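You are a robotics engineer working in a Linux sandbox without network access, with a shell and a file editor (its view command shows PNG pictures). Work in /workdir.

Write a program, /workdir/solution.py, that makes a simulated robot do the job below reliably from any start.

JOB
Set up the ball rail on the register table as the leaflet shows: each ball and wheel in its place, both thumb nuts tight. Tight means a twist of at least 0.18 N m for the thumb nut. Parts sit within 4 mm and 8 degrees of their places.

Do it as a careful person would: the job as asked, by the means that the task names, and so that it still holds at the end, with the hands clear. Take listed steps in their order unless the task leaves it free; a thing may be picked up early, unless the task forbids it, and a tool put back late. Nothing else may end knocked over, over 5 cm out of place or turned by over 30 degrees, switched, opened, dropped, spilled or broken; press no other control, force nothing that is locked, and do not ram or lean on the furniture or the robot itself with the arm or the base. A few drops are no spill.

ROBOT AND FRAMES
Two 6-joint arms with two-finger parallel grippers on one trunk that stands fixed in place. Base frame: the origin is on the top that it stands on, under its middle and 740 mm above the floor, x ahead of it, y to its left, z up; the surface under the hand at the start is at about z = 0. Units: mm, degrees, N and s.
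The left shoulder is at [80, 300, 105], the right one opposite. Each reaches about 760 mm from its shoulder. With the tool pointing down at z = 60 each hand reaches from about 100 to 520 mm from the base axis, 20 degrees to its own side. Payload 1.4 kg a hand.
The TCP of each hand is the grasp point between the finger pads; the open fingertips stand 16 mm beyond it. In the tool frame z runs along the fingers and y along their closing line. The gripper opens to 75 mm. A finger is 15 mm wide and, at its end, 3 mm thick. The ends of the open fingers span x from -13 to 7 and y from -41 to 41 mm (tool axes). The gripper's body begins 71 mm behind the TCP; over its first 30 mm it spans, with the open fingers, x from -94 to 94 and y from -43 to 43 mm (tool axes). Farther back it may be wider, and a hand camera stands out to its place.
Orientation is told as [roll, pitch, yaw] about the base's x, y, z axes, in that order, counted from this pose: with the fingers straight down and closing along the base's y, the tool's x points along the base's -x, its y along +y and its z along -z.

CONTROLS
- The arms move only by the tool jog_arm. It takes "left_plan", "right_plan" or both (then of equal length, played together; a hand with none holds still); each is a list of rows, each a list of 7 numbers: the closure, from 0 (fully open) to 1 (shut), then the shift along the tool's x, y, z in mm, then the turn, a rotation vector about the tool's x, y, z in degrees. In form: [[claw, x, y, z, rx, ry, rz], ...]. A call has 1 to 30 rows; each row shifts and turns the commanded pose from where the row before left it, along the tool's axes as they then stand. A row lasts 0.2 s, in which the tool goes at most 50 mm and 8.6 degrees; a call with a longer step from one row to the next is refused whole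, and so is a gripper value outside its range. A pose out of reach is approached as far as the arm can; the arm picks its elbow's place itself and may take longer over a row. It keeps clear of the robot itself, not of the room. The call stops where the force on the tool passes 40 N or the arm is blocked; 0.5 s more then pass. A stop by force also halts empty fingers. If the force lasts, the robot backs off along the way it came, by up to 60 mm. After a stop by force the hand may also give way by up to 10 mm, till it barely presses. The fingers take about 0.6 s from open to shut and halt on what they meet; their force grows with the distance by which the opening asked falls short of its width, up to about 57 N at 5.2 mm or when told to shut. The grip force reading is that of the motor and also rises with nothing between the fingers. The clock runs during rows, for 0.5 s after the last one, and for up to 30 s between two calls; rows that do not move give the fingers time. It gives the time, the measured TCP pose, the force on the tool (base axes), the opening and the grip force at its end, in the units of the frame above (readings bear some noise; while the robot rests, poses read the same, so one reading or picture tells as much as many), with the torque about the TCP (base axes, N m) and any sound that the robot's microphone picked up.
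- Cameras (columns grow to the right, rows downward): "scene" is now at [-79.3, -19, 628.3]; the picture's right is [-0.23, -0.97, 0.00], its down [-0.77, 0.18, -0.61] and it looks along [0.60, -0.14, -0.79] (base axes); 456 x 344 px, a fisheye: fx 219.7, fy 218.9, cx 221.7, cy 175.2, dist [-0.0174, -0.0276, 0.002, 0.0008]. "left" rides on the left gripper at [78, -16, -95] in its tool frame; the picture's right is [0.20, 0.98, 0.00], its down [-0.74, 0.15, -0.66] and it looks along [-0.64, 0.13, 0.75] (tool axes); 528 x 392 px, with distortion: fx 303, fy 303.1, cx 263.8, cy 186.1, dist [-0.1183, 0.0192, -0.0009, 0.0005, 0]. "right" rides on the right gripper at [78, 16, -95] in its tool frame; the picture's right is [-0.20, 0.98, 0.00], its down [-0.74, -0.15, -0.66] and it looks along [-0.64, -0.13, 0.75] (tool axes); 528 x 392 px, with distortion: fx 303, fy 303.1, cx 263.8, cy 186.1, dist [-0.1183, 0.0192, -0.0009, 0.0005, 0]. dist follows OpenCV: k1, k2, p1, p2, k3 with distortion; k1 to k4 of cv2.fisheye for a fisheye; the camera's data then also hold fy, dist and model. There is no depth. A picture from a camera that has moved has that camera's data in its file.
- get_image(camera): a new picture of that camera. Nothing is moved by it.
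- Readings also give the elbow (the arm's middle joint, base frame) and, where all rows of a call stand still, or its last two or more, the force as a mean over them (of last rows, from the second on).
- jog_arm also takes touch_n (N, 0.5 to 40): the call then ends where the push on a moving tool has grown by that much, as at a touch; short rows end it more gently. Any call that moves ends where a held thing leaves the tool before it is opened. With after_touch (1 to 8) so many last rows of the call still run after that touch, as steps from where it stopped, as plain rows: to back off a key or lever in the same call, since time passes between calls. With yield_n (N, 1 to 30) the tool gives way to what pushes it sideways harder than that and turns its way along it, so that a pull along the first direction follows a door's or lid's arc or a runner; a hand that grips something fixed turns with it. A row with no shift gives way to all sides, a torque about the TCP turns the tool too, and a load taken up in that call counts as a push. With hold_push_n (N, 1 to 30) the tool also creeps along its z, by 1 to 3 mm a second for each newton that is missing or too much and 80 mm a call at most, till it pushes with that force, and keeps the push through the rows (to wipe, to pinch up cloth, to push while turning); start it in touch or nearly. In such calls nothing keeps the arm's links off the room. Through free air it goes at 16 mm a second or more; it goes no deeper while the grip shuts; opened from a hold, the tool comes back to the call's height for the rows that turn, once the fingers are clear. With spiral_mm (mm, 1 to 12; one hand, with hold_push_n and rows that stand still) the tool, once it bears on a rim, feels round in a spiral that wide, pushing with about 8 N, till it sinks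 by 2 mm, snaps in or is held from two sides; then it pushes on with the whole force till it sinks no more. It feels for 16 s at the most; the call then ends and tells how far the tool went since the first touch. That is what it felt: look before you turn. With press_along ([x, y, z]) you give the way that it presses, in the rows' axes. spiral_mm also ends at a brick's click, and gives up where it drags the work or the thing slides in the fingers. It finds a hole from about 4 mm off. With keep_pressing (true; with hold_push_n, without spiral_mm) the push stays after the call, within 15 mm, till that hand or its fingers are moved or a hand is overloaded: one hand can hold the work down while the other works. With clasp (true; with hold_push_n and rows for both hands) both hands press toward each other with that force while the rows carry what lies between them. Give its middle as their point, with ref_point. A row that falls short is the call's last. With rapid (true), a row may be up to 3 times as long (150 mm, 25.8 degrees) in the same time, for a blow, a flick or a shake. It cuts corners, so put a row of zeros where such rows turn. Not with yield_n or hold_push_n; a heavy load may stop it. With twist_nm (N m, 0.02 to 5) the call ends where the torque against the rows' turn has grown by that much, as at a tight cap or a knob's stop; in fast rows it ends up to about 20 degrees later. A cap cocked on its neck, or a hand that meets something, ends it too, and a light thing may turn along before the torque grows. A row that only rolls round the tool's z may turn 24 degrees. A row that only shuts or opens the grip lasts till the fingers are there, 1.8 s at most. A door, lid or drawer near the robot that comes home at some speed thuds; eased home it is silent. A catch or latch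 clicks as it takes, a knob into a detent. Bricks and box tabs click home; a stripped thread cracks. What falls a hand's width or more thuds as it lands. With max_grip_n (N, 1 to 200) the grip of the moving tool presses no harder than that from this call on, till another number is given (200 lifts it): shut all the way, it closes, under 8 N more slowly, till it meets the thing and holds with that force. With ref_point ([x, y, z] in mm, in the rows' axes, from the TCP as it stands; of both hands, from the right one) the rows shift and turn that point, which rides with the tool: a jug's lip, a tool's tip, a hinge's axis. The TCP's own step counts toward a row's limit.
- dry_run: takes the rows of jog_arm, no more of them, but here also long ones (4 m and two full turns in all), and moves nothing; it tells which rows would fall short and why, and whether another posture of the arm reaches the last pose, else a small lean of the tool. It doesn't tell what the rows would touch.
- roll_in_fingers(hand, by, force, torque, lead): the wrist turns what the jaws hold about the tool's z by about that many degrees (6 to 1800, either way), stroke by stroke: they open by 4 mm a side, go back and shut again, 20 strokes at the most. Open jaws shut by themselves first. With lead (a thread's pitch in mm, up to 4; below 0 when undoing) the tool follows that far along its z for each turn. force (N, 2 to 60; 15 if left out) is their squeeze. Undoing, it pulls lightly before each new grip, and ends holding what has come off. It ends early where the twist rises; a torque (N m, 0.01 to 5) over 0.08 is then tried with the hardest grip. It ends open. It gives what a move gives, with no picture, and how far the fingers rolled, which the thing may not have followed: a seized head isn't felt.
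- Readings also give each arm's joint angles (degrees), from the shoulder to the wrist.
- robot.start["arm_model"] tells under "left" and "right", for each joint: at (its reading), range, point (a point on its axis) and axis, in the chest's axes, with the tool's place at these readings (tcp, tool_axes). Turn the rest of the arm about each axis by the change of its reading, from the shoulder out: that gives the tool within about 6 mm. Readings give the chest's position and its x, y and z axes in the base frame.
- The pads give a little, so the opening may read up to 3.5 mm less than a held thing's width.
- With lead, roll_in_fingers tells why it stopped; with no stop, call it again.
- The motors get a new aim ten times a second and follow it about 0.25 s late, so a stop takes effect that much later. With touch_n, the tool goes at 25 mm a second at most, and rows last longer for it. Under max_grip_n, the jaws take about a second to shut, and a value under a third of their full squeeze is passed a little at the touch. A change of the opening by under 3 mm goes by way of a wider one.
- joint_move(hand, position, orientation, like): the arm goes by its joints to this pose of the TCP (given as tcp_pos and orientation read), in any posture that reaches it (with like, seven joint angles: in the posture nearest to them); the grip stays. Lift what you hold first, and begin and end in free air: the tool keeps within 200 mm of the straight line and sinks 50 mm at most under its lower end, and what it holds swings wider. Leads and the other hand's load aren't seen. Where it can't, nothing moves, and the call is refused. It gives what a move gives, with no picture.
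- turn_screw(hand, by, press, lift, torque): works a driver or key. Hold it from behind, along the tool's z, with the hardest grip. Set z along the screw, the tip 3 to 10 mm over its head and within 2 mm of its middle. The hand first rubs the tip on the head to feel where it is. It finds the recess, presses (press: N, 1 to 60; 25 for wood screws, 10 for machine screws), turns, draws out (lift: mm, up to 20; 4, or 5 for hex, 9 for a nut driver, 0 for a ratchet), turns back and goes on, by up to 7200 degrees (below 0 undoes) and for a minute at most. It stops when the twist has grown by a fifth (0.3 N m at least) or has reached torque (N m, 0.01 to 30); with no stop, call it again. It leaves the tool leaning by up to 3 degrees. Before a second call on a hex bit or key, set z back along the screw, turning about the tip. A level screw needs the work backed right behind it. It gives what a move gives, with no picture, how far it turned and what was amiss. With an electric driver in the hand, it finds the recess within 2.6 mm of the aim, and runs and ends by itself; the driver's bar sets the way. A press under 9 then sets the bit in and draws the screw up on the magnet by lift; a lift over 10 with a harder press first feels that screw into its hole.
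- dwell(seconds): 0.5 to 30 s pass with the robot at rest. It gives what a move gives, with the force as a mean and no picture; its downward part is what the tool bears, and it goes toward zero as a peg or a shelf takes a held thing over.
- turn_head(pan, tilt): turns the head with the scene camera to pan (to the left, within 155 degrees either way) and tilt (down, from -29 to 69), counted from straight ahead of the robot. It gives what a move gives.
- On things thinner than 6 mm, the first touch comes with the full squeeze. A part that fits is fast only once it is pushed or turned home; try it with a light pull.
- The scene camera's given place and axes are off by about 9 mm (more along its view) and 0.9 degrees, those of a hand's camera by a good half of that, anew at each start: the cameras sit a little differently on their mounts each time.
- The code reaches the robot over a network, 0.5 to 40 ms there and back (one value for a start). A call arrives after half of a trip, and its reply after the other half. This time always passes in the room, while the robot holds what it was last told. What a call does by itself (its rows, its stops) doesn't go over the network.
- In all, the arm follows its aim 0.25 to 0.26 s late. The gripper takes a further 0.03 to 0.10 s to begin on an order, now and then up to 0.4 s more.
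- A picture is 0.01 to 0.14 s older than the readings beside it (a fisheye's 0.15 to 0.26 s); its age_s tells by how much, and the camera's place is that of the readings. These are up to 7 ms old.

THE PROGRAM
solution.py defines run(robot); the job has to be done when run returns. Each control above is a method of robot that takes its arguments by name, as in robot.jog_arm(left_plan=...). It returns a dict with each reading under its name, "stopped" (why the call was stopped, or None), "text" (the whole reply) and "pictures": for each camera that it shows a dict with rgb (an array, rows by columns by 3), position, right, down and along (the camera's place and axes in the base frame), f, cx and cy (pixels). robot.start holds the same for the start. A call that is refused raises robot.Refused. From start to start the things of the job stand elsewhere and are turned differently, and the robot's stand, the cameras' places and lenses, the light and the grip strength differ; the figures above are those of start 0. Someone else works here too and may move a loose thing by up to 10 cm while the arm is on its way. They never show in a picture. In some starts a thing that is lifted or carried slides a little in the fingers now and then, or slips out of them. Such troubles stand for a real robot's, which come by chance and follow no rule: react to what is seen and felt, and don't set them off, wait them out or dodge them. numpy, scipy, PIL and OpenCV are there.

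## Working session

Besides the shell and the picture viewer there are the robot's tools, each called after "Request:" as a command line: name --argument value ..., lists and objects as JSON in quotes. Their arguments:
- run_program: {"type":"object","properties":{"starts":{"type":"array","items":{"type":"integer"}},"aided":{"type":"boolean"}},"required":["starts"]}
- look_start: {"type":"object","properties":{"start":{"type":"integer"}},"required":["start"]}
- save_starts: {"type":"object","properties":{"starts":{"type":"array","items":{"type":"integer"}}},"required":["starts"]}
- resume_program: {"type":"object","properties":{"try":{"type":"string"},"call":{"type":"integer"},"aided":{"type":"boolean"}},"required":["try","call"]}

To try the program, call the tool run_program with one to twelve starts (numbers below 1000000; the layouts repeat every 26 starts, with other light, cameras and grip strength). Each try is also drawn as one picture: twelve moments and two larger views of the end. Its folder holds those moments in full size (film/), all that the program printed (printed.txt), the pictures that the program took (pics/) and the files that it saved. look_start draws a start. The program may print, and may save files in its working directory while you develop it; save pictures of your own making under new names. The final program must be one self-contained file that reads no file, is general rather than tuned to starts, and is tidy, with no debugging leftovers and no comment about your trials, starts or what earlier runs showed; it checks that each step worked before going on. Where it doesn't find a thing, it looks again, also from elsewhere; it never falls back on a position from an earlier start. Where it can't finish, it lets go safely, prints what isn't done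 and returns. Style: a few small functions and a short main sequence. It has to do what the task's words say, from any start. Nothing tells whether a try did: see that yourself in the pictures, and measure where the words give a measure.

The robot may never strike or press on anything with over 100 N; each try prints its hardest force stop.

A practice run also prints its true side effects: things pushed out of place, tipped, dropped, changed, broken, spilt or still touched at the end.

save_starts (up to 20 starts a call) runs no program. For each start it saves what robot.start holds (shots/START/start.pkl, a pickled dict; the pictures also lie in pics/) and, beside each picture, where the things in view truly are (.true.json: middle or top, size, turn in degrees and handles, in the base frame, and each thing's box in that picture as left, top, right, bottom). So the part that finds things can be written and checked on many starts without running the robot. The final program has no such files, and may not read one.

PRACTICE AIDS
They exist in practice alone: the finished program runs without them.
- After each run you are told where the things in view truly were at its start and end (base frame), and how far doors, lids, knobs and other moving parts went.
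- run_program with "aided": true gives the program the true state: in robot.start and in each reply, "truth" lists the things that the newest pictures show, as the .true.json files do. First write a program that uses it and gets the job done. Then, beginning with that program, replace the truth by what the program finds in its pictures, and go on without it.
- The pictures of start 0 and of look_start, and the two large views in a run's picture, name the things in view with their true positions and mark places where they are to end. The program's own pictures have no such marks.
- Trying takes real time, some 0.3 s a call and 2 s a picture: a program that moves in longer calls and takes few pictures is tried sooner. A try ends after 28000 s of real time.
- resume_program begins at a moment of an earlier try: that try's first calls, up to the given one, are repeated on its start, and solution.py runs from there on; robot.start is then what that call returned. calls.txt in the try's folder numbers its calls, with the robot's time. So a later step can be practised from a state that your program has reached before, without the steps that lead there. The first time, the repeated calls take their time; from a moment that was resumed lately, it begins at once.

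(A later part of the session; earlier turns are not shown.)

```bash
cd /workdir && ls && cat build.sh hooks.py x1.py && wc -l src/*.py && cat src/a_vision.py
```

```text
__pycache__
ba0.pkl
ba0.py
build.sh
cam.py
col0.py
crop.py
devlib.py
dv.py
fing0.py
fing1.py
hooks.py
kin1.py
kin2.py
mont.py
parts0.py
pics
rail0.py
rail1.py
runs
shots
solution.py
src
start0
t_cal.py
t_spots.py
tab1.py
tab2.py
tab3.py
tab_items.pkl
tab_items2.pkl
tab_items3.pkl
v
vision.py
x1.py
x2.py
x3.py
#!/bin/bash
# build.sh [experiment.py]: solution.py = src (+ hooks + experiment)
cd /workdir
if [ -z "$1" ]; then cat src/*.py > solution.py; else cat src/*.py hooks.py $1 > solution.py; fi
python3 -m py_compile solution.py


# ================================================================ development hooks
import pickle, time, sys, traceback
np.set_printoptions(suppress=True, precision=2, linewidth=220)
N = [0]; LOG = []; T0 = time.time()
_call = Cell.call
def call(self, name, **a):
    r = _call(self, name, **a); N[0] += 1
    for l in r['text'].split('\n'):
        if any(w in l for w in ('reach', 'stop', 'sound', 'heard', 'click', 'thud', 'roll', 'felt', 'sank', 'left the')) and not l.startswith('stopped: None'): print(f'   [{N[0]}] !', l[:400])
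    return r
Cell.call = call
def checkpoint(cell, name):
    robot, cell.robot = cell.robot, None
    state = {k: v for k, v in cell.state.items() if k != 'pictures'}
    pickle.dump(dict(n=N[0], state=state, cell={k: v for k, v in cell.__dict__.items() if k not in ('arms', 'state', 'robot')and not isinstance(v,Kind)},
                     arms=[{**{k: v for k, v in a.__dict__.items() if k not in ('cell', 'linkage', 'load')}, 'load': a.load and a.load.name, 'sightings': a.linkage.sightings} for a in cell.arms]), open(f'cp_{name}.pkl', 'wb'))
    cell.robot = robot; print(f'#### checkpoint {name} call {N[0]} t={cell.state["time"]} real={time.time()-T0:.0f}')
def restore(robot, path):
    d = pickle.load(open(path, 'rb')); cell = Cell.__new__(Cell); cell.robot = robot; cell.state = {**d['state'], **robot.start}; cell.__dict__.update(d['cell']); cell.arms = []; N[0] = d['n']
    kinds = {k.name: k for k in globals().values() if isinstance(k, Kind)}
    for a in d['arms']:
        arm = Arm.__new__(Arm); arm.cell = cell; arm.linkage = Linkage(cell.state['arm_model'][a['side']], cell.state['chest position'])
        arm.linkage.sightings = a.pop('sightings'); arm.__dict__.update(a); arm.load = kinds.get(a['load']); cell.arms.append(arm)
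    return cell
_fit = fit
def fit(pic, outline, T, spread, pixels=0, degrees=0):
    r = _fit(pic, outline, T, spread, pixels, degrees)
    who = sys._getframe(1).f_code.co_name; who = sys._getframe(2).f_code.co_name + '_' + sys._getframe(1).f_locals['kind'].tone if who == 'measure' else who
    print(f'   [{N[0]}] fit {who} n={len(outline)} share {r.share:.2f} step', step_of(inv(T) @ r.pose))
    im = (255 * (np.clip(pic.rgb, 0, 255) / 255) ** .75).astype(np.uint8)[..., ::-1].copy()
    im[pic.hidden > 0] = im[pic.hidden > 0] * 0.8 + np.array([30, 0, 0])
    im = cv2.resize(im, None, fx=1.5, fy=1.5, interpolation=cv2.INTER_CUBIC)
    p, uv, n, c, w = seen_edges(pic, outline, r.pose)
    if len(p):
        off, cl = find_edges(pic, uv, n, c, 2)
        for q, a, b in zip(uv, off, cl): cv2.circle(im, tuple(int(v) for v in np.round(((q + .5) * 1.5 - .5) * 8)), 7, (0, 255, 0) if abs(a) < 1 and b > .4 else (0, 0, 255), -1, cv2.LINE_AA, 3)
    LOG.append(0); cv2.imwrite(f'f{N[0]:03d}_{len(LOG):03d}_{who}.jpg', im if pic.fisheye else im[::-1, ::-1])
    return r

def run(robot):
    cell = Cell(robot)
    find_table(cell); checkpoint(cell, 'table')
    lay_bar(cell, RAIL, RAIL_SEAT); checkpoint(cell, 'rail')
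    for kind, pockets in ((STEEL_BALL, (1, 2)), (GLASS_BALL, (3, 4)), (PLASTIC_BALL, (5, 6, 7))):
        for _ in pockets:
            drop_ball(cell, kind, pockets)
        checkpoint(cell, kind.tone)
    lay_bar(cell, KEEPER, KEEPER_SEAT); checkpoint(cell, 'keeper')
  291 src/a_vision.py
  188 src/b_things.py
   92 src/c_kin.py
  226 src/d_arm.py
  241 src/e_steps.py
 1038 total
"""Sets up the ball rail on the register table. Lengths are in mm, angles in degrees, forces in N."""
from collections import namedtuple
from dataclasses import dataclass

import cv2
import numpy as np
from scipy.linalg import block_diag
from scipy.spatial.transform import Rotation

X, Y, Z = np.eye(3)


# ---------------------------------------------------------------- frames

def unit(v):
    return v / (np.linalg.norm(v, axis=-1, keepdims=True) + 1e-12)


def turn(rotvec):
    return Rotation.from_rotvec(rotvec, degrees=True).as_matrix()


def rotvec(R):
    return Rotation.from_matrix(R).as_rotvec(degrees=True)


def frame(p=(0, 0, 0), R=np.eye(3)):
    T = np.eye(4)
    T[:3, :3], T[:3, 3] = R, p
    return T


def inv(T):
    return frame(-T[:3, :3].T @ T[:3, 3], T[:3, :3].T)


def apply(T, points):
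    return np.asarray(points, float) @ T[:3, :3].T + T[:3, 3]


def nudge(d):
    """The frame of a small step: a shift in mm, then a rotation vector in degrees."""
    return frame(d[:3], turn(d[3:]))


def step_of(T):
    return np.r_[T[:3, 3], rotvec(T[:3, :3])]


# ---------------------------------------------------------------- pictures

# Colours as log(red / green), log(blue / green) and log(green) less those of the bench, with their spreads.
TONES = {"bench": ((0, 0, -0.1), (0.06, 0.07, 0.5)), "cream": ((0.16, 0.1, 0.45), (0.07, 0.08, 0.25)),
         "olive": ((0.18, -0.09, -0.1), (0.06, 0.07, 0.3)), "wood": ((0.39, -0.18, -0.3), (0.1, 0.12, 0.4)),
         "blue": ((-0.11, 0.46, -0.6), (0.13, 0.15, 0.5)), "yellow": ((0.24, -1.2, 0.4), (0.13, 0.45, 0.5)),
         "orange": ((0.62, -0.6, -0.15), (0.14, 0.22, 0.4)), "red": ((1.1, 0.07, -0.9), (0.35, 0.15, 0.5)),
         "green": ((-0.55, -0.27, 0), (0.22, 0.13, 0.5)), "steel": ((0.12, 0.17, 0.05), (0.08, 0.07, 0.35)),
         "black": ((0.13, 0.21, -0.9), (0.09, 0.1, 0.35))}


class Picture:
    """A camera picture with its lens and the camera's pose."""

    def __init__(self, data):
        self.rgb = cv2.GaussianBlur(data["rgb"].astype(np.float32), (0, 0), 0.6)
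        self.f = np.array([data["f"], data["fy"]])
        self.c = np.array([data["cx"], data["cy"]])
        self.dist, self.fisheye = np.array(data["dist"], float), data["model"] == "fisheye"
        axes = np.array([data["right"], data["down"], data["along"]]).T
        self.pose = frame(data["position"], Rotation.from_matrix(axes).as_matrix())
        self.hidden = np.zeros(self.rgb.shape[:2], np.uint8)
        self.shades = None

    def pixels(self, q):
        """Pixels of points given in the camera's frame."""
        d = self.dist
        if self.fisheye:
            r = np.hypot(q[..., 0], q[..., 1]) + 1e-9
            t = np.arctan2(r, q[..., 2])
            xy = q[..., :2] * (t * np.polyval([*d[::-1], 1], t * t) / r)[..., None]
        else:
            a, b = np.moveaxis(q[..., :2] / np.maximum(q[..., 2:], 1e-3), -1, 0)
            r2 = np.minimum(a * a + b * b, 2.5)
            k = 1 + d[0] * r2 + d[1] * r2 ** 2 + d[4] * r2 ** 3
            xy = np.stack([a * k + 2 * d[2] * a * b + d[3] * (r2 + 2 * a * a),
                           b * k + d[2] * (r2 + 2 * b * b) + 2 * d[3] * a * b], -1)
        return np.clip(xy * self.f + self.c, -9999, 9999)

    def project(self, points):
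        return self.pixels(apply(inv(self.pose), points))

    def sample(self, uv):
        uv = uv.astype(np.float32)
        return cv2.remap(self.rgb, uv[..., 0], uv[..., 1], cv2.INTER_LINEAR, borderMode=cv2.BORDER_REPLICATE)

    def shows(self, uv, rim=4):
        h, w = self.hidden.shape
        u, v = np.moveaxis(np.round(uv).astype(int), -1, 0)
        inside = (u >= rim) & (u < w - rim) & (v >= rim) & (v < h - rim)
        return inside & (self.hidden[np.clip(v, 0, h - 1), np.clip(u, 0, w - 1)] == 0)

    def shade(self, name):
        """How surely each pixel has that colour (0 to 1); colours are told relative to the bench's."""
        if self.shades is None:
            tone = np.log(self.rgb + 6) @ np.array([[1, 0, 0], [-1, -1, 1], [0, 1, 0]], np.float32)
            red, blue, light = np.moveaxis(tone, -1, 0)
            bench = (red < -0.02) & (blue < -0.04) & (light > 3.6) & (red + blue < -0.25) & (abs(red - blue) < 0.33)
            tone -= np.median(tone[bench], 0) if bench.sum() > 500 else np.float32([-0.12, -0.22, 4.7])
            odds = {key: 1 / (1 + np.sum(((tone - np.float32(mean)) / np.float32(spread)) ** 2, -1)) ** 3
                    for key, (mean, spread) in TONES.items()}
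            total = sum(odds.values()) + 1e-4
            self.shades = {key: value / total for key, value in odds.items()}
        return self.shades[name]

    def hide(self, points, rim=3):
        """Leave out of all fits what the convex hull of these points covers."""
        points = np.asarray(points, float)
        q = apply(inv(self.pose), points[:, None, None] + np.linspace(0, 1, 9)[:, None] * (points - points[:, None])[:, :, None])
        q = q.reshape(-1, 3)
        q = q[q[:, 2] > 10]
        if len(q) > 2:
            hull = cv2.convexHull(np.round(self.pixels(q)).astype(np.int32))
            cv2.fillConvexPoly(self.hidden, hull, 1)
            cv2.polylines(self.hidden, [hull], True, 1, 2 * rim)


# ---------------------------------------------------------------- outlines
# An outline is an array with one row for each sample of an edge: its point, its direction, the way
# to its inner side, the normals of the two faces that meet in it, the colour that grows toward the
# inner side, and (radius of its rounding, length it stands for, weight).

def edge(points, tangent, inward, colour, faces=None, radius=0.0, weight=1.0):
    points = np.asarray(points, float)
    spacing = np.linalg.norm(points[1] - points[0])
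    one, two = faces if faces is not None else (0 * Z, 0 * Z)
    parts = points, tangent, inward, one, two, colour, (radius, spacing, weight)
    return np.stack([np.broadcast_to(np.asarray(a, float), points.shape) for a in parts], 1)


def line(a, b, inward, colour, spacing=2.5, **kw):
    a, b = np.array(a, float), np.array(b, float)
    n = max(2, int(np.linalg.norm(b - a) / spacing))
    return edge(a + (b - a) * ((np.arange(n) + 0.5) / n)[:, None], unit(b - a), inward, colour, **kw)


def circle(centre, r, axis=Z, n=24):
    """Points of a circle, its directions there and the ways out from its centre."""
    u = unit(np.cross(axis, X if abs(axis[0]) < 0.7 else Y))
    angle = np.arange(n)[:, None] * 2 * np.pi / n
    out = np.cos(angle) * u + np.sin(angle) * np.cross(axis, u)
    return np.asarray(centre, float) + r * out, np.cross(axis, out), out


def disc(centre, r, colour, axis=Z, n=24, **kw):
    points, tangent, out = circle(centre, r, axis, n)
    return edge(points, tangent, -out, colour, **kw)


def polygon(corners, colour, **kw):
    """A flat patch; its corners run anticlockwise as seen from above."""
    corners = np.array(corners, float)
    return np.concatenate([line(a, b, np.cross(Z, unit(b - a)), colour, **kw)
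                           for a, b in zip(corners, np.roll(corners, -1, 0))])


def block(low, high, colour, **kw):
    """The contour of a box: those of its edges show that part a seen face from an unseen one."""
    box, parts = np.array([low, high], float), []
    for k in range(3):
        i, j = (k + 1) % 3, (k + 2) % 3
        for a, b in ((0, 0), (0, 1), (1, 0), (1, 1)):
            ends = box.copy()
            ends[:, i], ends[:, j] = box[a, i], box[b, j]
            one, two = np.eye(3)[i] * (2 * a - 1), np.eye(3)[j] * (2 * b - 1)
            parts.append(line(*ends, -one - two, colour, faces=(one, two), **kw))
    return np.concatenate(parts)


def drum(a, b, r, colour, n=32, **kw):
    """The contour of a cylinder from a to b."""
    a, b = np.array(a, float), np.array(b, float)
    axis, parts = unit(b - a), []
    for centre, cap in ((a, -axis), (b, axis)):
        points, tangent, out = circle(centre, r, axis, n)
        parts.append(edge(points, tangent, -out - cap, colour, faces=(out, cap), **kw))
    return np.concatenate(parts + [rod(a, b, r, colour, **kw)])


def rod(a, b, r, colour, **kw):
    """The two straight sides of a cylinder; an edge with no inner side has it on its left."""
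    return np.concatenate([line(p, q, 0 * Z, colour, 2.0, radius=r, **kw) for p, q in ((a, b), (b, a))])


def placed(T, outline):
    out = outline.copy()
    out[:, :5] = outline[:, :5] @ T[:3, :3].T
    out[:, 0] += T[:3, 3]
    return out


EDGE_NOISE = 0.7
Fit = namedtuple("Fit", "pose share information")


def seen_edges(pic, outline, T):
    """The samples that show with the thing at T: points, pixels, inward normals, colours, weights."""
    to_cam = inv(pic.pose) @ T
    p, tangent, inward, one, two, colour, extra = np.moveaxis(outline, 1, 0)
    sight = unit(inv(to_cam)[:3, 3] - p)
    side = unit(np.cross(tangent, sight))
    side *= np.where(np.sum(side * inward, 1) < 0, -1, 1)[:, None]
    p = p - extra[:, :1] * side
    q = apply(to_cam, p)
    uv = pic.pixels(q)
    along = pic.pixels(apply(to_cam, p + 0.1 * tangent)) - uv
    normal = unit(along[:, ::-1] * [1, -1])
    normal *= np.sign(np.sum(normal * (pic.pixels(apply(to_cam, p + 0.1 * side)) - uv), 1))[:, None]
    weight = extra[:, 2] * np.minimum(1, np.linalg.norm(along, axis=1) * extra[:, 1] * 10 / 2.5)
    keep = (np.sum(one * sight, 1) * np.sum(two * sight, 1) <= 0) & (q[:, 2] > 30) & pic.shows(uv)
    return p[keep], uv[keep], normal[keep], colour[keep], weight[keep]


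def find_edges(pic, uv, normal, colour, reach):
    """How far along each normal the picture's edge lies (pixels), and how clear it is (0 to 1)."""
    s = np.arange(-reach - 1.0, reach + 1.1, 0.5)
    spots = uv[:, None] + s[:, None] * normal[:, None]
    aside = (normal[:, ::-1] * [1, -1])[:, None]
    profile = np.einsum("nsc,nc->ns", sum(pic.sample(spots + k * aside) for k in (-1, 0, 1)) / 3, colour)
    slope = profile[:, 2:] - profile[:, :-2]
    s, mid = s[2:-2], slope[:, 1:-1]
    peak = (mid >= slope[:, :-2]) & (mid > slope[:, 2:]) & (mid > 0) & pic.shows(spots[:, 2:-2], 1)
    k = np.argmax(peak * np.sqrt(np.abs(mid)) * np.exp(-0.5 * (s / reach) ** 2), 1)
    rows = np.arange(len(uv))
    before, top, after = (slope[rows, k + i] for i in range(3))
    offset = s[k] + 0.25 * np.clip((after - before) / (2 * top - before - after + 1e-6), -1, 1)
    return offset, peak[rows, k] * top ** 2 / (top ** 2 + 3.0 ** 2)


def refine(pic, outline, T, expected, hold):
    """Fit the outline's pose to the picture's edges, starting at T; hold ties it to the expected pose."""
    for reach in (7, 4, 2.5, 2):
        p, uv, normal, colour, weight = seen_edges(pic, outline, T)
        if len(p) < 8:
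            return Fit(expected, 0.0, 0 * hold)
        offset, clear = find_edges(pic, uv, normal, colour, reach)
        goal = np.sum(uv * normal, 1) + offset

        def misfit(pose):
            return np.sum(pic.project(apply(pose, p)) * normal, 1) - goal

        miss = -offset
        J = np.stack([(misfit(T @ nudge(d)) - miss) / 0.01 for d in 0.01 * np.eye(6)], 1)
        for scale in (reach / 2, reach / 3, reach / 4, reach / 5):
            w = weight * clear / (1 + (miss / scale) ** 2) ** 2 / EDGE_NOISE ** 2
            T = T @ nudge(-np.linalg.solve(J.T * w @ J + hold, J.T @ (w * miss) + hold @ step_of(inv(expected) @ T)))
            miss = misfit(T)
    return Fit(T, np.sum(weight * clear / (1 + (miss / 0.8) ** 4)) / np.sum(weight), J.T * w @ J)


def search(pic, outline, T, pixels, degrees):
    """Poses near T, as from a turned camera, at which the outline best lies on the picture's edges."""
    p, uv, normal, colour, weight = seen_edges(pic, outline, T)
    if len(p) < 8:
        return []
    pick = np.linspace(0, len(p) - 1, min(len(p), 250)).astype(int)
    uv, normal, colour, weight = uv[pick], normal[pick], colour[pick], weight[pick]
    soft = cv2.GaussianBlur(pic.rgb, (0, 0), 1.3)
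    slopes = np.concatenate([cv2.Sobel(soft, -1, 1, 0), cv2.Sobel(soft, -1, 0, 1)], 2) / 8 * (pic.hidden == 0)[..., None]
    pad = int(pixels) + 60
    slopes = np.pad(slopes, ((pad, pad), (pad, pad), (0, 0)))
    n, found = int(pixels) // 2 * 2, []
    for roll in np.arange(-degrees, degrees + 0.1, 1.5):
        spin = turn([0, 0, roll])[:2, :2]
        score = 0
        for (u, v), (a, b), c, w in zip(np.round((uv - pic.c) @ spin.T + pic.c + pad).astype(int), normal @ spin.T, colour, weight):
            patch = slopes[v - n:v + n + 1:2, u - n:u + n + 1:2] @ np.array([[*(a * c), *(b * c)], [*(b * c), *(-a * c)]], np.float32).T
            score = score + w * np.clip((patch[..., 0] - np.abs(patch[..., 1])) / 3, 0, 1)
        score = score.astype(np.float32)
        for v, u in np.argwhere(score == cv2.dilate(score, np.ones((7, 7)))):
            found.append((score[v, u], np.degrees((n - 2 * v) / pic.f[1]), np.degrees((2 * u - n) / pic.f[0]), roll))
    return [pic.pose @ frame(R=turn(angles)) @ inv(pic.pose) @ T for _, *angles in sorted(found, reverse=True)[:5]]


def fit(pic, outline, T, spread, pixels=0, degrees=0):
    """The best pose of an outline expected at T, sought that many pixels and degrees around it.

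    spread: how far the pose may differ from T in its own axes (mm, degrees), or its covariance.
    """
    hold = np.linalg.inv(spread if np.ndim(spread) == 2 else np.diag(np.square(spread)))
    starts = [T] + (search(pic, outline, T, pixels, degrees) if pixels else [])
    return max((refine(pic, outline, start, T, hold) for start in starts), key=lambda found: found.share)
```

```bash
cd /workdir && cat src/b_things.py src/c_kin.py
```

```text
# ---------------------------------------------------------------- the things
# The table's frame lies on the bench midway between the studs, with y against the red arrow. The
# rail and the keeper have their length along x and their underside at z = 0; a nut stands on z = 0.
# A ball and a wheel have their frame in their middle, the wheel its axle along y.

DARK, PALE = np.array([-1, -1, -1]) / 3, np.array([1.5, -1.2, 0])
RED, BLUE, YELLOW = np.array([1, -0.7, -0.3]), np.array([0, -1, 1]), np.array([0.5, 0.5, -1])
GREEN, ORANGE, STEEL = np.array([-1, 1, 0]), np.array([1, -0.5, -0.5]), np.array([-1, -1, 2])

TABLE_TOP, STUD_TOP, STUD_SPAN = 12, 50, 115
POCKET_PITCH, FORK_SPAN = 28, 165
RAIL_SEAT, KEEPER_SEAT, NUT_SEAT = 13, 30, 36


def corners(low, high):
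    return np.array([(x, y, z) for x in (low[0], high[0]) for y in (low[1], high[1]) for z in (low[2], high[2])], float)


def table_outline(bare):
    z = TABLE_TOP
    arrow = [(0, 100.2), (11.9, 131.5), (4.1, 131.5), (4.1, 169.9), (-4.1, 169.9), (-4.1, 131.5), (-11.9, 131.5)]
    parts = [polygon([(x - 40.95, y, z) for x, y in arrow], RED, spacing=1.5)]
    for s in (1, -1):
        parts += [disc((x, s * 198, z + 0.6), 3.9, DARK, n=14) for x in (-47.9, 27.8)]
        parts += [line((x, s * (0 if bare else 182), z), (x, s * 200, z), -np.sign(x) * X, DARK) for x in (-13.93, 13.93)]
        if bare:
            parts.append(rod((0, s * STUD_SPAN, z + 8), (0, s * STUD_SPAN, STUD_TOP - 4), 3, STEEL, weight=0.2))
    rim, guide = np.array([(-57.1, -207.3, 0), (47, -207.3, 0), (47, 207.3, 0), (-57.1, 207.3, 0)]), unit(X + Z / 2)
    for a, b in zip(rim, np.roll(rim, -1, 0)):
        inward = np.cross(Z, unit(b - a))
        top = guide if inward[0] < -0.5 else Z
        parts.append(line(a + 9.3 * Z, b + 9.3 * Z, inward - Z, PALE, 4, radius=2.7, faces=(top, -inward), weight=0.5))
    parts.append(line((45.8, -195, 17.3), (45.8, 195, 17.3), -X - Z, PALE, 4, faces=(Z, guide), weight=0.3))
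    return np.concatenate(parts)


def rail_outline(covered=False):
    body = block((-135, -16.9, 0), (135, 16.9, 11.8), BLUE)
    parts = [body[np.abs(body[:, 1, 0]) > 0.5]]
    for s in (1, -1):
        for t in (1, -1):
            for a, b in ((135.3, 160.2), (169.7, 178.4)):
                prong = block(*np.sort([(s * a, t * 8.6, 12), (s * b, t * 14.7, 26)], 0), BLUE, spacing=1.5, weight=0.7)
                parts.append(prong[prong[:, 0, 2] > 12])
        if not covered:
            parts += [disc((s * STUD_SPAN, 0, 17), 3.5, DARK, n=14), disc((s * STUD_SPAN, 0, 17), 10, -DARK, weight=0.3)]
    if not covered:
        parts += [disc((k * POCKET_PITCH, 0, 11.8), 11.9, 0.2 * DARK - BLUE, n=28) for k in range(-3, 4)]
    return np.concatenate(parts)


def keeper_outline():
    return np.concatenate([block((-128, -15, 0), (128, 15, 6), YELLOW)]
                          + [disc((k * POCKET_PITCH, 0, 6), 7.85, -YELLOW) for k in range(-3, 4)]
                          + [disc((s * STUD_SPAN, 0, 6), 3.5, -YELLOW, n=14) for s in (1, -1)])


def nut_outline():
    knob = drum((0, 0, 13), (0, 0, 25.3), 13.4, DARK + np.array([0.5, -1, 0.5]))
    return np.concatenate([knob, disc((0, 0, 26), 9.9, DARK, weight=0.7), disc((0, 0, 26), 8.7, -DARK, weight=0.7)])


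def wheel_outline(colour):
    wheel = drum((0, -6, 0), (0, 6, 0), 21.8, colour, n=48)
    return wheel[wheel[:, 0, 2] > -9]


def ball_outline(colour, eye):
    """A ball's contour as seen from the point eye."""
    share = 10.6 / np.linalg.norm(eye)
    return disc(eye * share ** 2, 10.6 * np.sqrt(1 - share ** 2), colour, unit(eye), 28)


def finger_outline(width):
    parts = []
    for s in (1, -1):
        tip, back, heel, knee, root, wing = (np.array([(5.3, 0, 16), (5.3, 2.8, 16), (-7.5, 0, 16), (5.3, 7.55, -11.05),
                                                       (5.3, 21.6, -45), (-38.7, 1.3, -20)]) + Y * width / 2) * [1, s, 1]
        parts += [line(back, knee, -s * Y, DARK, 1.5), line(knee, root, -s * Y, DARK, 1.5), line(tip, back, -Z, DARK, 0.6),
                  line(heel, wing, s * Y, DARK, 1.5), line(tip, heel, s * Y, DARK, 1.5)]
    return np.concatenate(parts)


def hand_parts(width):
    """The corners of the convex parts of the hand, in the tool's frame."""
    end = [(5.3, 0, 16), (5.3, 2.8, 16), (-7.5, 0, 16), (5.3, 7.6, -11), (-39, 1.3, -20), (5.3, 0, -11)]
    root = [(5.3, 7.6, -11), (5.3, 0, -11), (-39, 1.3, -20), (-60, 1.5, -45), (-60, 2, -70), (6, 29, -58), (6, 29, -75), (6, 3, -75)]
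    fingers = [(np.array(part) + Y * width / 2) * [1, s, 1] for part in (end, root) for s in (1, -1)]
    return fingers + [corners((-12, -75, -90), (8, 75, -66))]


@dataclass(eq=False)
class Kind:
    name: str
    tone: str
    outline: np.ndarray  # for a ball, only the colour of its edge
    patch: tuple  # half the length and width that it covers as seen from above,
    level: float  # at this height
    rest: float = 0  # the height of its frame where it lies in wait
    box: np.ndarray = None
    spread: tuple = ()  # how far its pose may differ from the expected one
    hold: tuple = ()  # the height of the point by which it is held, and how far beyond the TCP that is held
    width: float = 0
    squeeze: float = 200


def ball(name, tone, edge):
    return Kind(name, tone, edge, (11, 11), 16, 16, corners((-9, -9, -9), (9, 9, 9)), (8, 8, 1, 0.1, 0.1, 0.1), (0, 11), 22, 20)


def wheel(name, tone, edge):
    return Kind(name, tone, wheel_outline(edge), (20, 11), 31, 22, corners((-20, -10, -20), (20, 10, 20)),
                (8, 8, 1, 2, 0.1, 3), (0, 24), 12, 25)


TABLE = Kind("register table", "cream", table_outline(True), (210, 55), 12)
RAIL = Kind("ball rail", "blue", rail_outline(), (179, 17), 12, 0, corners((-179, -17, 0), (179, 17, 26)),
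            (15, 10, 2, 1, 1, 3), (6, 12.5), 34)
KEEPER = Kind("keeper bar", "yellow", keeper_outline(), (128, 15), 12, 6, corners((-128, -15, 0), (128, 15, 6)),
              (10, 10, 6, 1, 1, 3), (3, 13.5), 30)
NUT = Kind("thumb nut", "black", nut_outline(), (14, 14), 18, 0, corners((-13, -13, 0), (13, 13, 26)),
           (8, 8, 1, 0.5, 0.5, 0.1), (19, 8), 27.5)
RUBBER_WHEEL, BRUSH_WHEEL = wheel("rubber wheel", "black", DARK), wheel("brush wheel", "orange", ORANGE)
STEEL_BALL, GLASS_BALL = ball("steel ball", "steel", STEEL), ball("glass ball", "green", GREEN)
PLASTIC_BALL = ball("plastic ball", "red", RED)
BARS, WHEELS, BALLS = (RAIL, KEEPER), (RUBBER_WHEEL, BRUSH_WHEEL), (STEEL_BALL, GLASS_BALL, PLASTIC_BALL)


def measure(pic, kind, T, pixels=0, spread=None):
    """Fit a thing expected at T to the picture."""
    outline = ball_outline(kind.outline, (inv(T) @ pic.pose)[:3, 3]) if kind in BALLS else kind.outline
    return fit(pic, outline, T, spread or kind.spread, pixels, 3 if kind in BARS else 0)


def coloured(pic, kind, T):
    """The share of the thing's middle that has its colour in the picture."""
    spots = apply(T, np.mean(kind.box, 0) + np.stack(np.meshgrid(*[np.linspace(-4, 4, 5)] * 3), -1).reshape(-1, 3))
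    uv = pic.project(spots + (14 * Z if kind in WHEELS else 6 * Z if kind is NUT else 0))
    u, v = np.round(uv[pic.shows(uv)]).astype(int).T
    return pic.shade(kind.tone)[v, u].sum() / len(uv)


# ---------------------------------------------------------------- finding things by their colour

CELL = 2.0
BENCH = np.stack(np.meshgrid(np.arange(-60, 760, CELL), np.arange(-640, 640, CELL), [0.0], indexing="ij"), -1)[:, :, 0]


def from_above(pic, image, level):
    """An image laid out on the bench's grid at that height, and where the picture shows the grid."""
    q = apply(inv(pic.pose), BENCH + level * Z)
    uv = pic.pixels(q).astype(np.float32)
    shown = pic.shows(uv, 1) & (q[..., 2] > 30)
    return cv2.remap(image, uv[..., 0], uv[..., 1], cv2.INTER_LINEAR), shown


def stencils(kind, yaw):
    """Weights that add up to 1: those of the thing's patch, and those of a rim around it."""
    long, wide = kind.patch
    n = int((long + 16) / CELL)
    grid = np.stack(np.meshgrid(*[np.arange(-n, n + 1) * CELL] * 2, [0], indexing="ij"), -1)[:, :, 0]
    along, across, _ = np.moveaxis(grid @ turn(yaw * Z), -1, 0)
    outside = np.maximum(abs(along) - long, abs(across) - wide)
    if long < 50:
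        outside = np.hypot(np.maximum(abs(along) - long + wide, 0), across) - wide
    patch, rim = np.clip(-outside / 4, 0, 1), np.clip(np.minimum(outside / 6, (16 - outside) / 3), 0, 1)
    return np.float32(patch / patch.sum()), np.float32(rim / rim.sum())


def spots(pic, kind, yaws, table=None):
    """Where the picture shows a patch like the thing's on the bench or the table: (score, pose), the best first."""
    colour = pic.shade(kind.tone) + (pic.shade("olive") + pic.shade("steel") if kind is TABLE else 0)
    layers, shown = from_above(pic, np.dstack([colour, pic.shade("bench") + pic.shade("wood")]), kind.level)
    colour, ground = np.moveaxis(layers, -1, 0)
    if kind in BARS:
        ground = 1 - colour
    elif table is not None:
        on_table = np.all(np.abs(apply(inv(table), BENCH)[..., :2] + [5, 0]) < TABLE.patch[::-1], -1)
        ground = np.where(on_table, 1 - colour, ground)
    colour, ground = np.float32(np.where(shown, colour, 0.35)), np.float32(np.where(shown, ground, 0.75))
    scores = np.array([cv2.filter2D(colour, -1, patch) + cv2.filter2D(ground, -1, rim) - 1
                       for patch, rim in (stencils(kind, yaw) for yaw in yaws)])
    best = scores.max(0)
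    peaks = np.argwhere((best == cv2.dilate(best, np.ones((13, 13)))) & (best > 0.2))
    found = [(best[i, j], frame(BENCH[i, j] + kind.rest * Z, turn(yaws[scores[:, i, j].argmax()] * Z))) for i, j in peaks]
    return sorted(found, key=lambda spot: -spot[0])


# ---------------------------------------------------------------- where the hands truly are

DOWN = np.diag([-1.0, 1.0, -1.0])
JOINTS = [0, 1, 3, 4, 5, 6]


def shifted(T, d):
    """T shifted by d[:3] and turned by d[3:] about its own origin, in the base's axes."""
    return frame(T[:3, 3] + d[:3], turn(d[3:]) @ T[:3, :3])


def offset(T, goal):
    """The shift and turn, in the base's axes, that lead from T to goal."""
    return np.r_[goal[:3, 3] - T[:3, 3], rotvec(goal[:3, :3] @ T[:3, :3].T)]


class Linkage:
    """An arm's joints, and what sightings of the table have taught about the errors of their readings.

    The error of the tool's pose is a Gaussian process: offsets and sag of the joints and misplaced
    mounts hold everywhere, and a small rest holds only near the posture in which it was seen.
    """
    LOCAL = np.diag(np.square([0.7, 0.7, 0.7, 0.15, 0.15, 0.2]))
    PLAY = np.diag(np.square([0.3, 0.3, 0.3, 0.1, 0.1, 0.2]))

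    def __init__(self, model, chest):
        self.at, self.range = np.array(model["at"])[JOINTS], np.array(model["range"])[JOINTS]
        self.points, self.axes = np.array(model["point"])[JOINTS] + chest, unit(np.array(model["axis"])[JOINTS])
        self.tool = frame(np.add(model["tcp"], chest), Rotation.from_matrix(np.transpose(model["tool_axes"])).as_matrix())
        self.base = self.points[0] * [1, 1, 0]
        self.sightings = []

    def chain(self, q):
        """The tool's pose, and a point and the axis of each joint."""
        T, points, axes = np.eye(4), [], []
        for p, a, R in zip(self.points, self.axes, turn(self.axes * (q - self.at)[:, None])):
            points.append(apply(T, p))
            axes.append(T[:3, :3] @ a)
            T = T @ frame(p - R @ p, R)
        return T @ self.tool, np.array(points), np.array(axes)

    @staticmethod
    def swing(T, points, axes):
        """How the tool at T moves for one degree about each of these axes."""
        return np.hstack([np.radians(np.cross(axes, T[:3, 3] - points)), axes]).T

    def solve(self, goal):
        """The joint angles that read as this pose, and the room that they leave to their limits."""
        x, y, _ = goal[:3, 3] - self.base
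        q = np.r_[np.degrees(np.arctan2(y, x)), self.at[1:]]
        for _ in range(30):
            T, points, axes = self.chain(q)
            d = np.linalg.lstsq(self.swing(T, points, axes), offset(T, goal), rcond=1e-3)[0]
            q = q + d * min(1, 25 / np.abs(d).max(initial=1))
            if np.abs(d).max() < 0.1:
                return q, min(np.min(q - self.range[:, 0]), np.min(self.range[:, 1] - q))
        return q, -90

    def causes(self, q):
        """The tool's error for each of its lasting causes, at their usual sizes."""
        T, points, axes = self.chain(q)
        joints = self.swing(T, points, axes)
        lever = np.sum(np.cross(apply(T, -130 * Z) - points, -Z) * axes, 1) / 300
        return np.hstack([2.0 * joints, lever * joints, np.eye(6, 3) * [15, 15, 8], 0.7 * self.swing(T, self.base, np.eye(3)),
                          block_diag(0.7 * T[:3, :3], 0.3 * T[:3, :3])])

    def error(self, q):
        """The tool's true pose less the one that is read at these joint angles, and its covariance."""
        angles = np.array([q] + [sighting[0] for sighting in self.sightings])
        causes = np.vstack([self.causes(q)] + [sighting[1] for sighting in self.sightings])
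        near = np.exp(-0.5 * np.sum(((angles[:, None] - angles) / [20, 20, 20, 20, 20, 60]) ** 2, -1))
        K = causes @ causes.T + np.kron(near, self.LOCAL) + np.kron(np.eye(len(angles)), self.PLAY)
        if not self.sightings:
            return np.zeros(6), K
        information = block_diag(*[sighting[2] for sighting in self.sightings])
        gain = np.linalg.solve(np.eye(len(information)) + K[6:, 6:] @ information, K[6:, :6]).T
        return gain @ np.concatenate([sighting[3] for sighting in self.sightings]), K[:6, :6] - gain @ information @ K[6:, :6]

    def sight(self, pic, q, read, mount, anchor, pixels):
        """Fit the anchor, an outline in the base frame, to a hand's picture and learn from it; gives its share."""
        error, spread = self.error(q)
        tool = shifted(read, error)
        pivot, pic.pose = frame(tool[:3, 3]), tool @ mount
        found = fit(pic, placed(inv(pivot), anchor), pivot, spread, pixels, pixels // 8)
        if found.share > 0.45:
            step = offset(tool, pivot @ inv(found.pose) @ tool)
            evidence = found.information @ (error + step) + np.linalg.solve(spread, step)
            self.sightings.append((q, self.causes(q), found.information, evidence))
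            pic.pose = shifted(tool, step) @ mount
        return found.share
```

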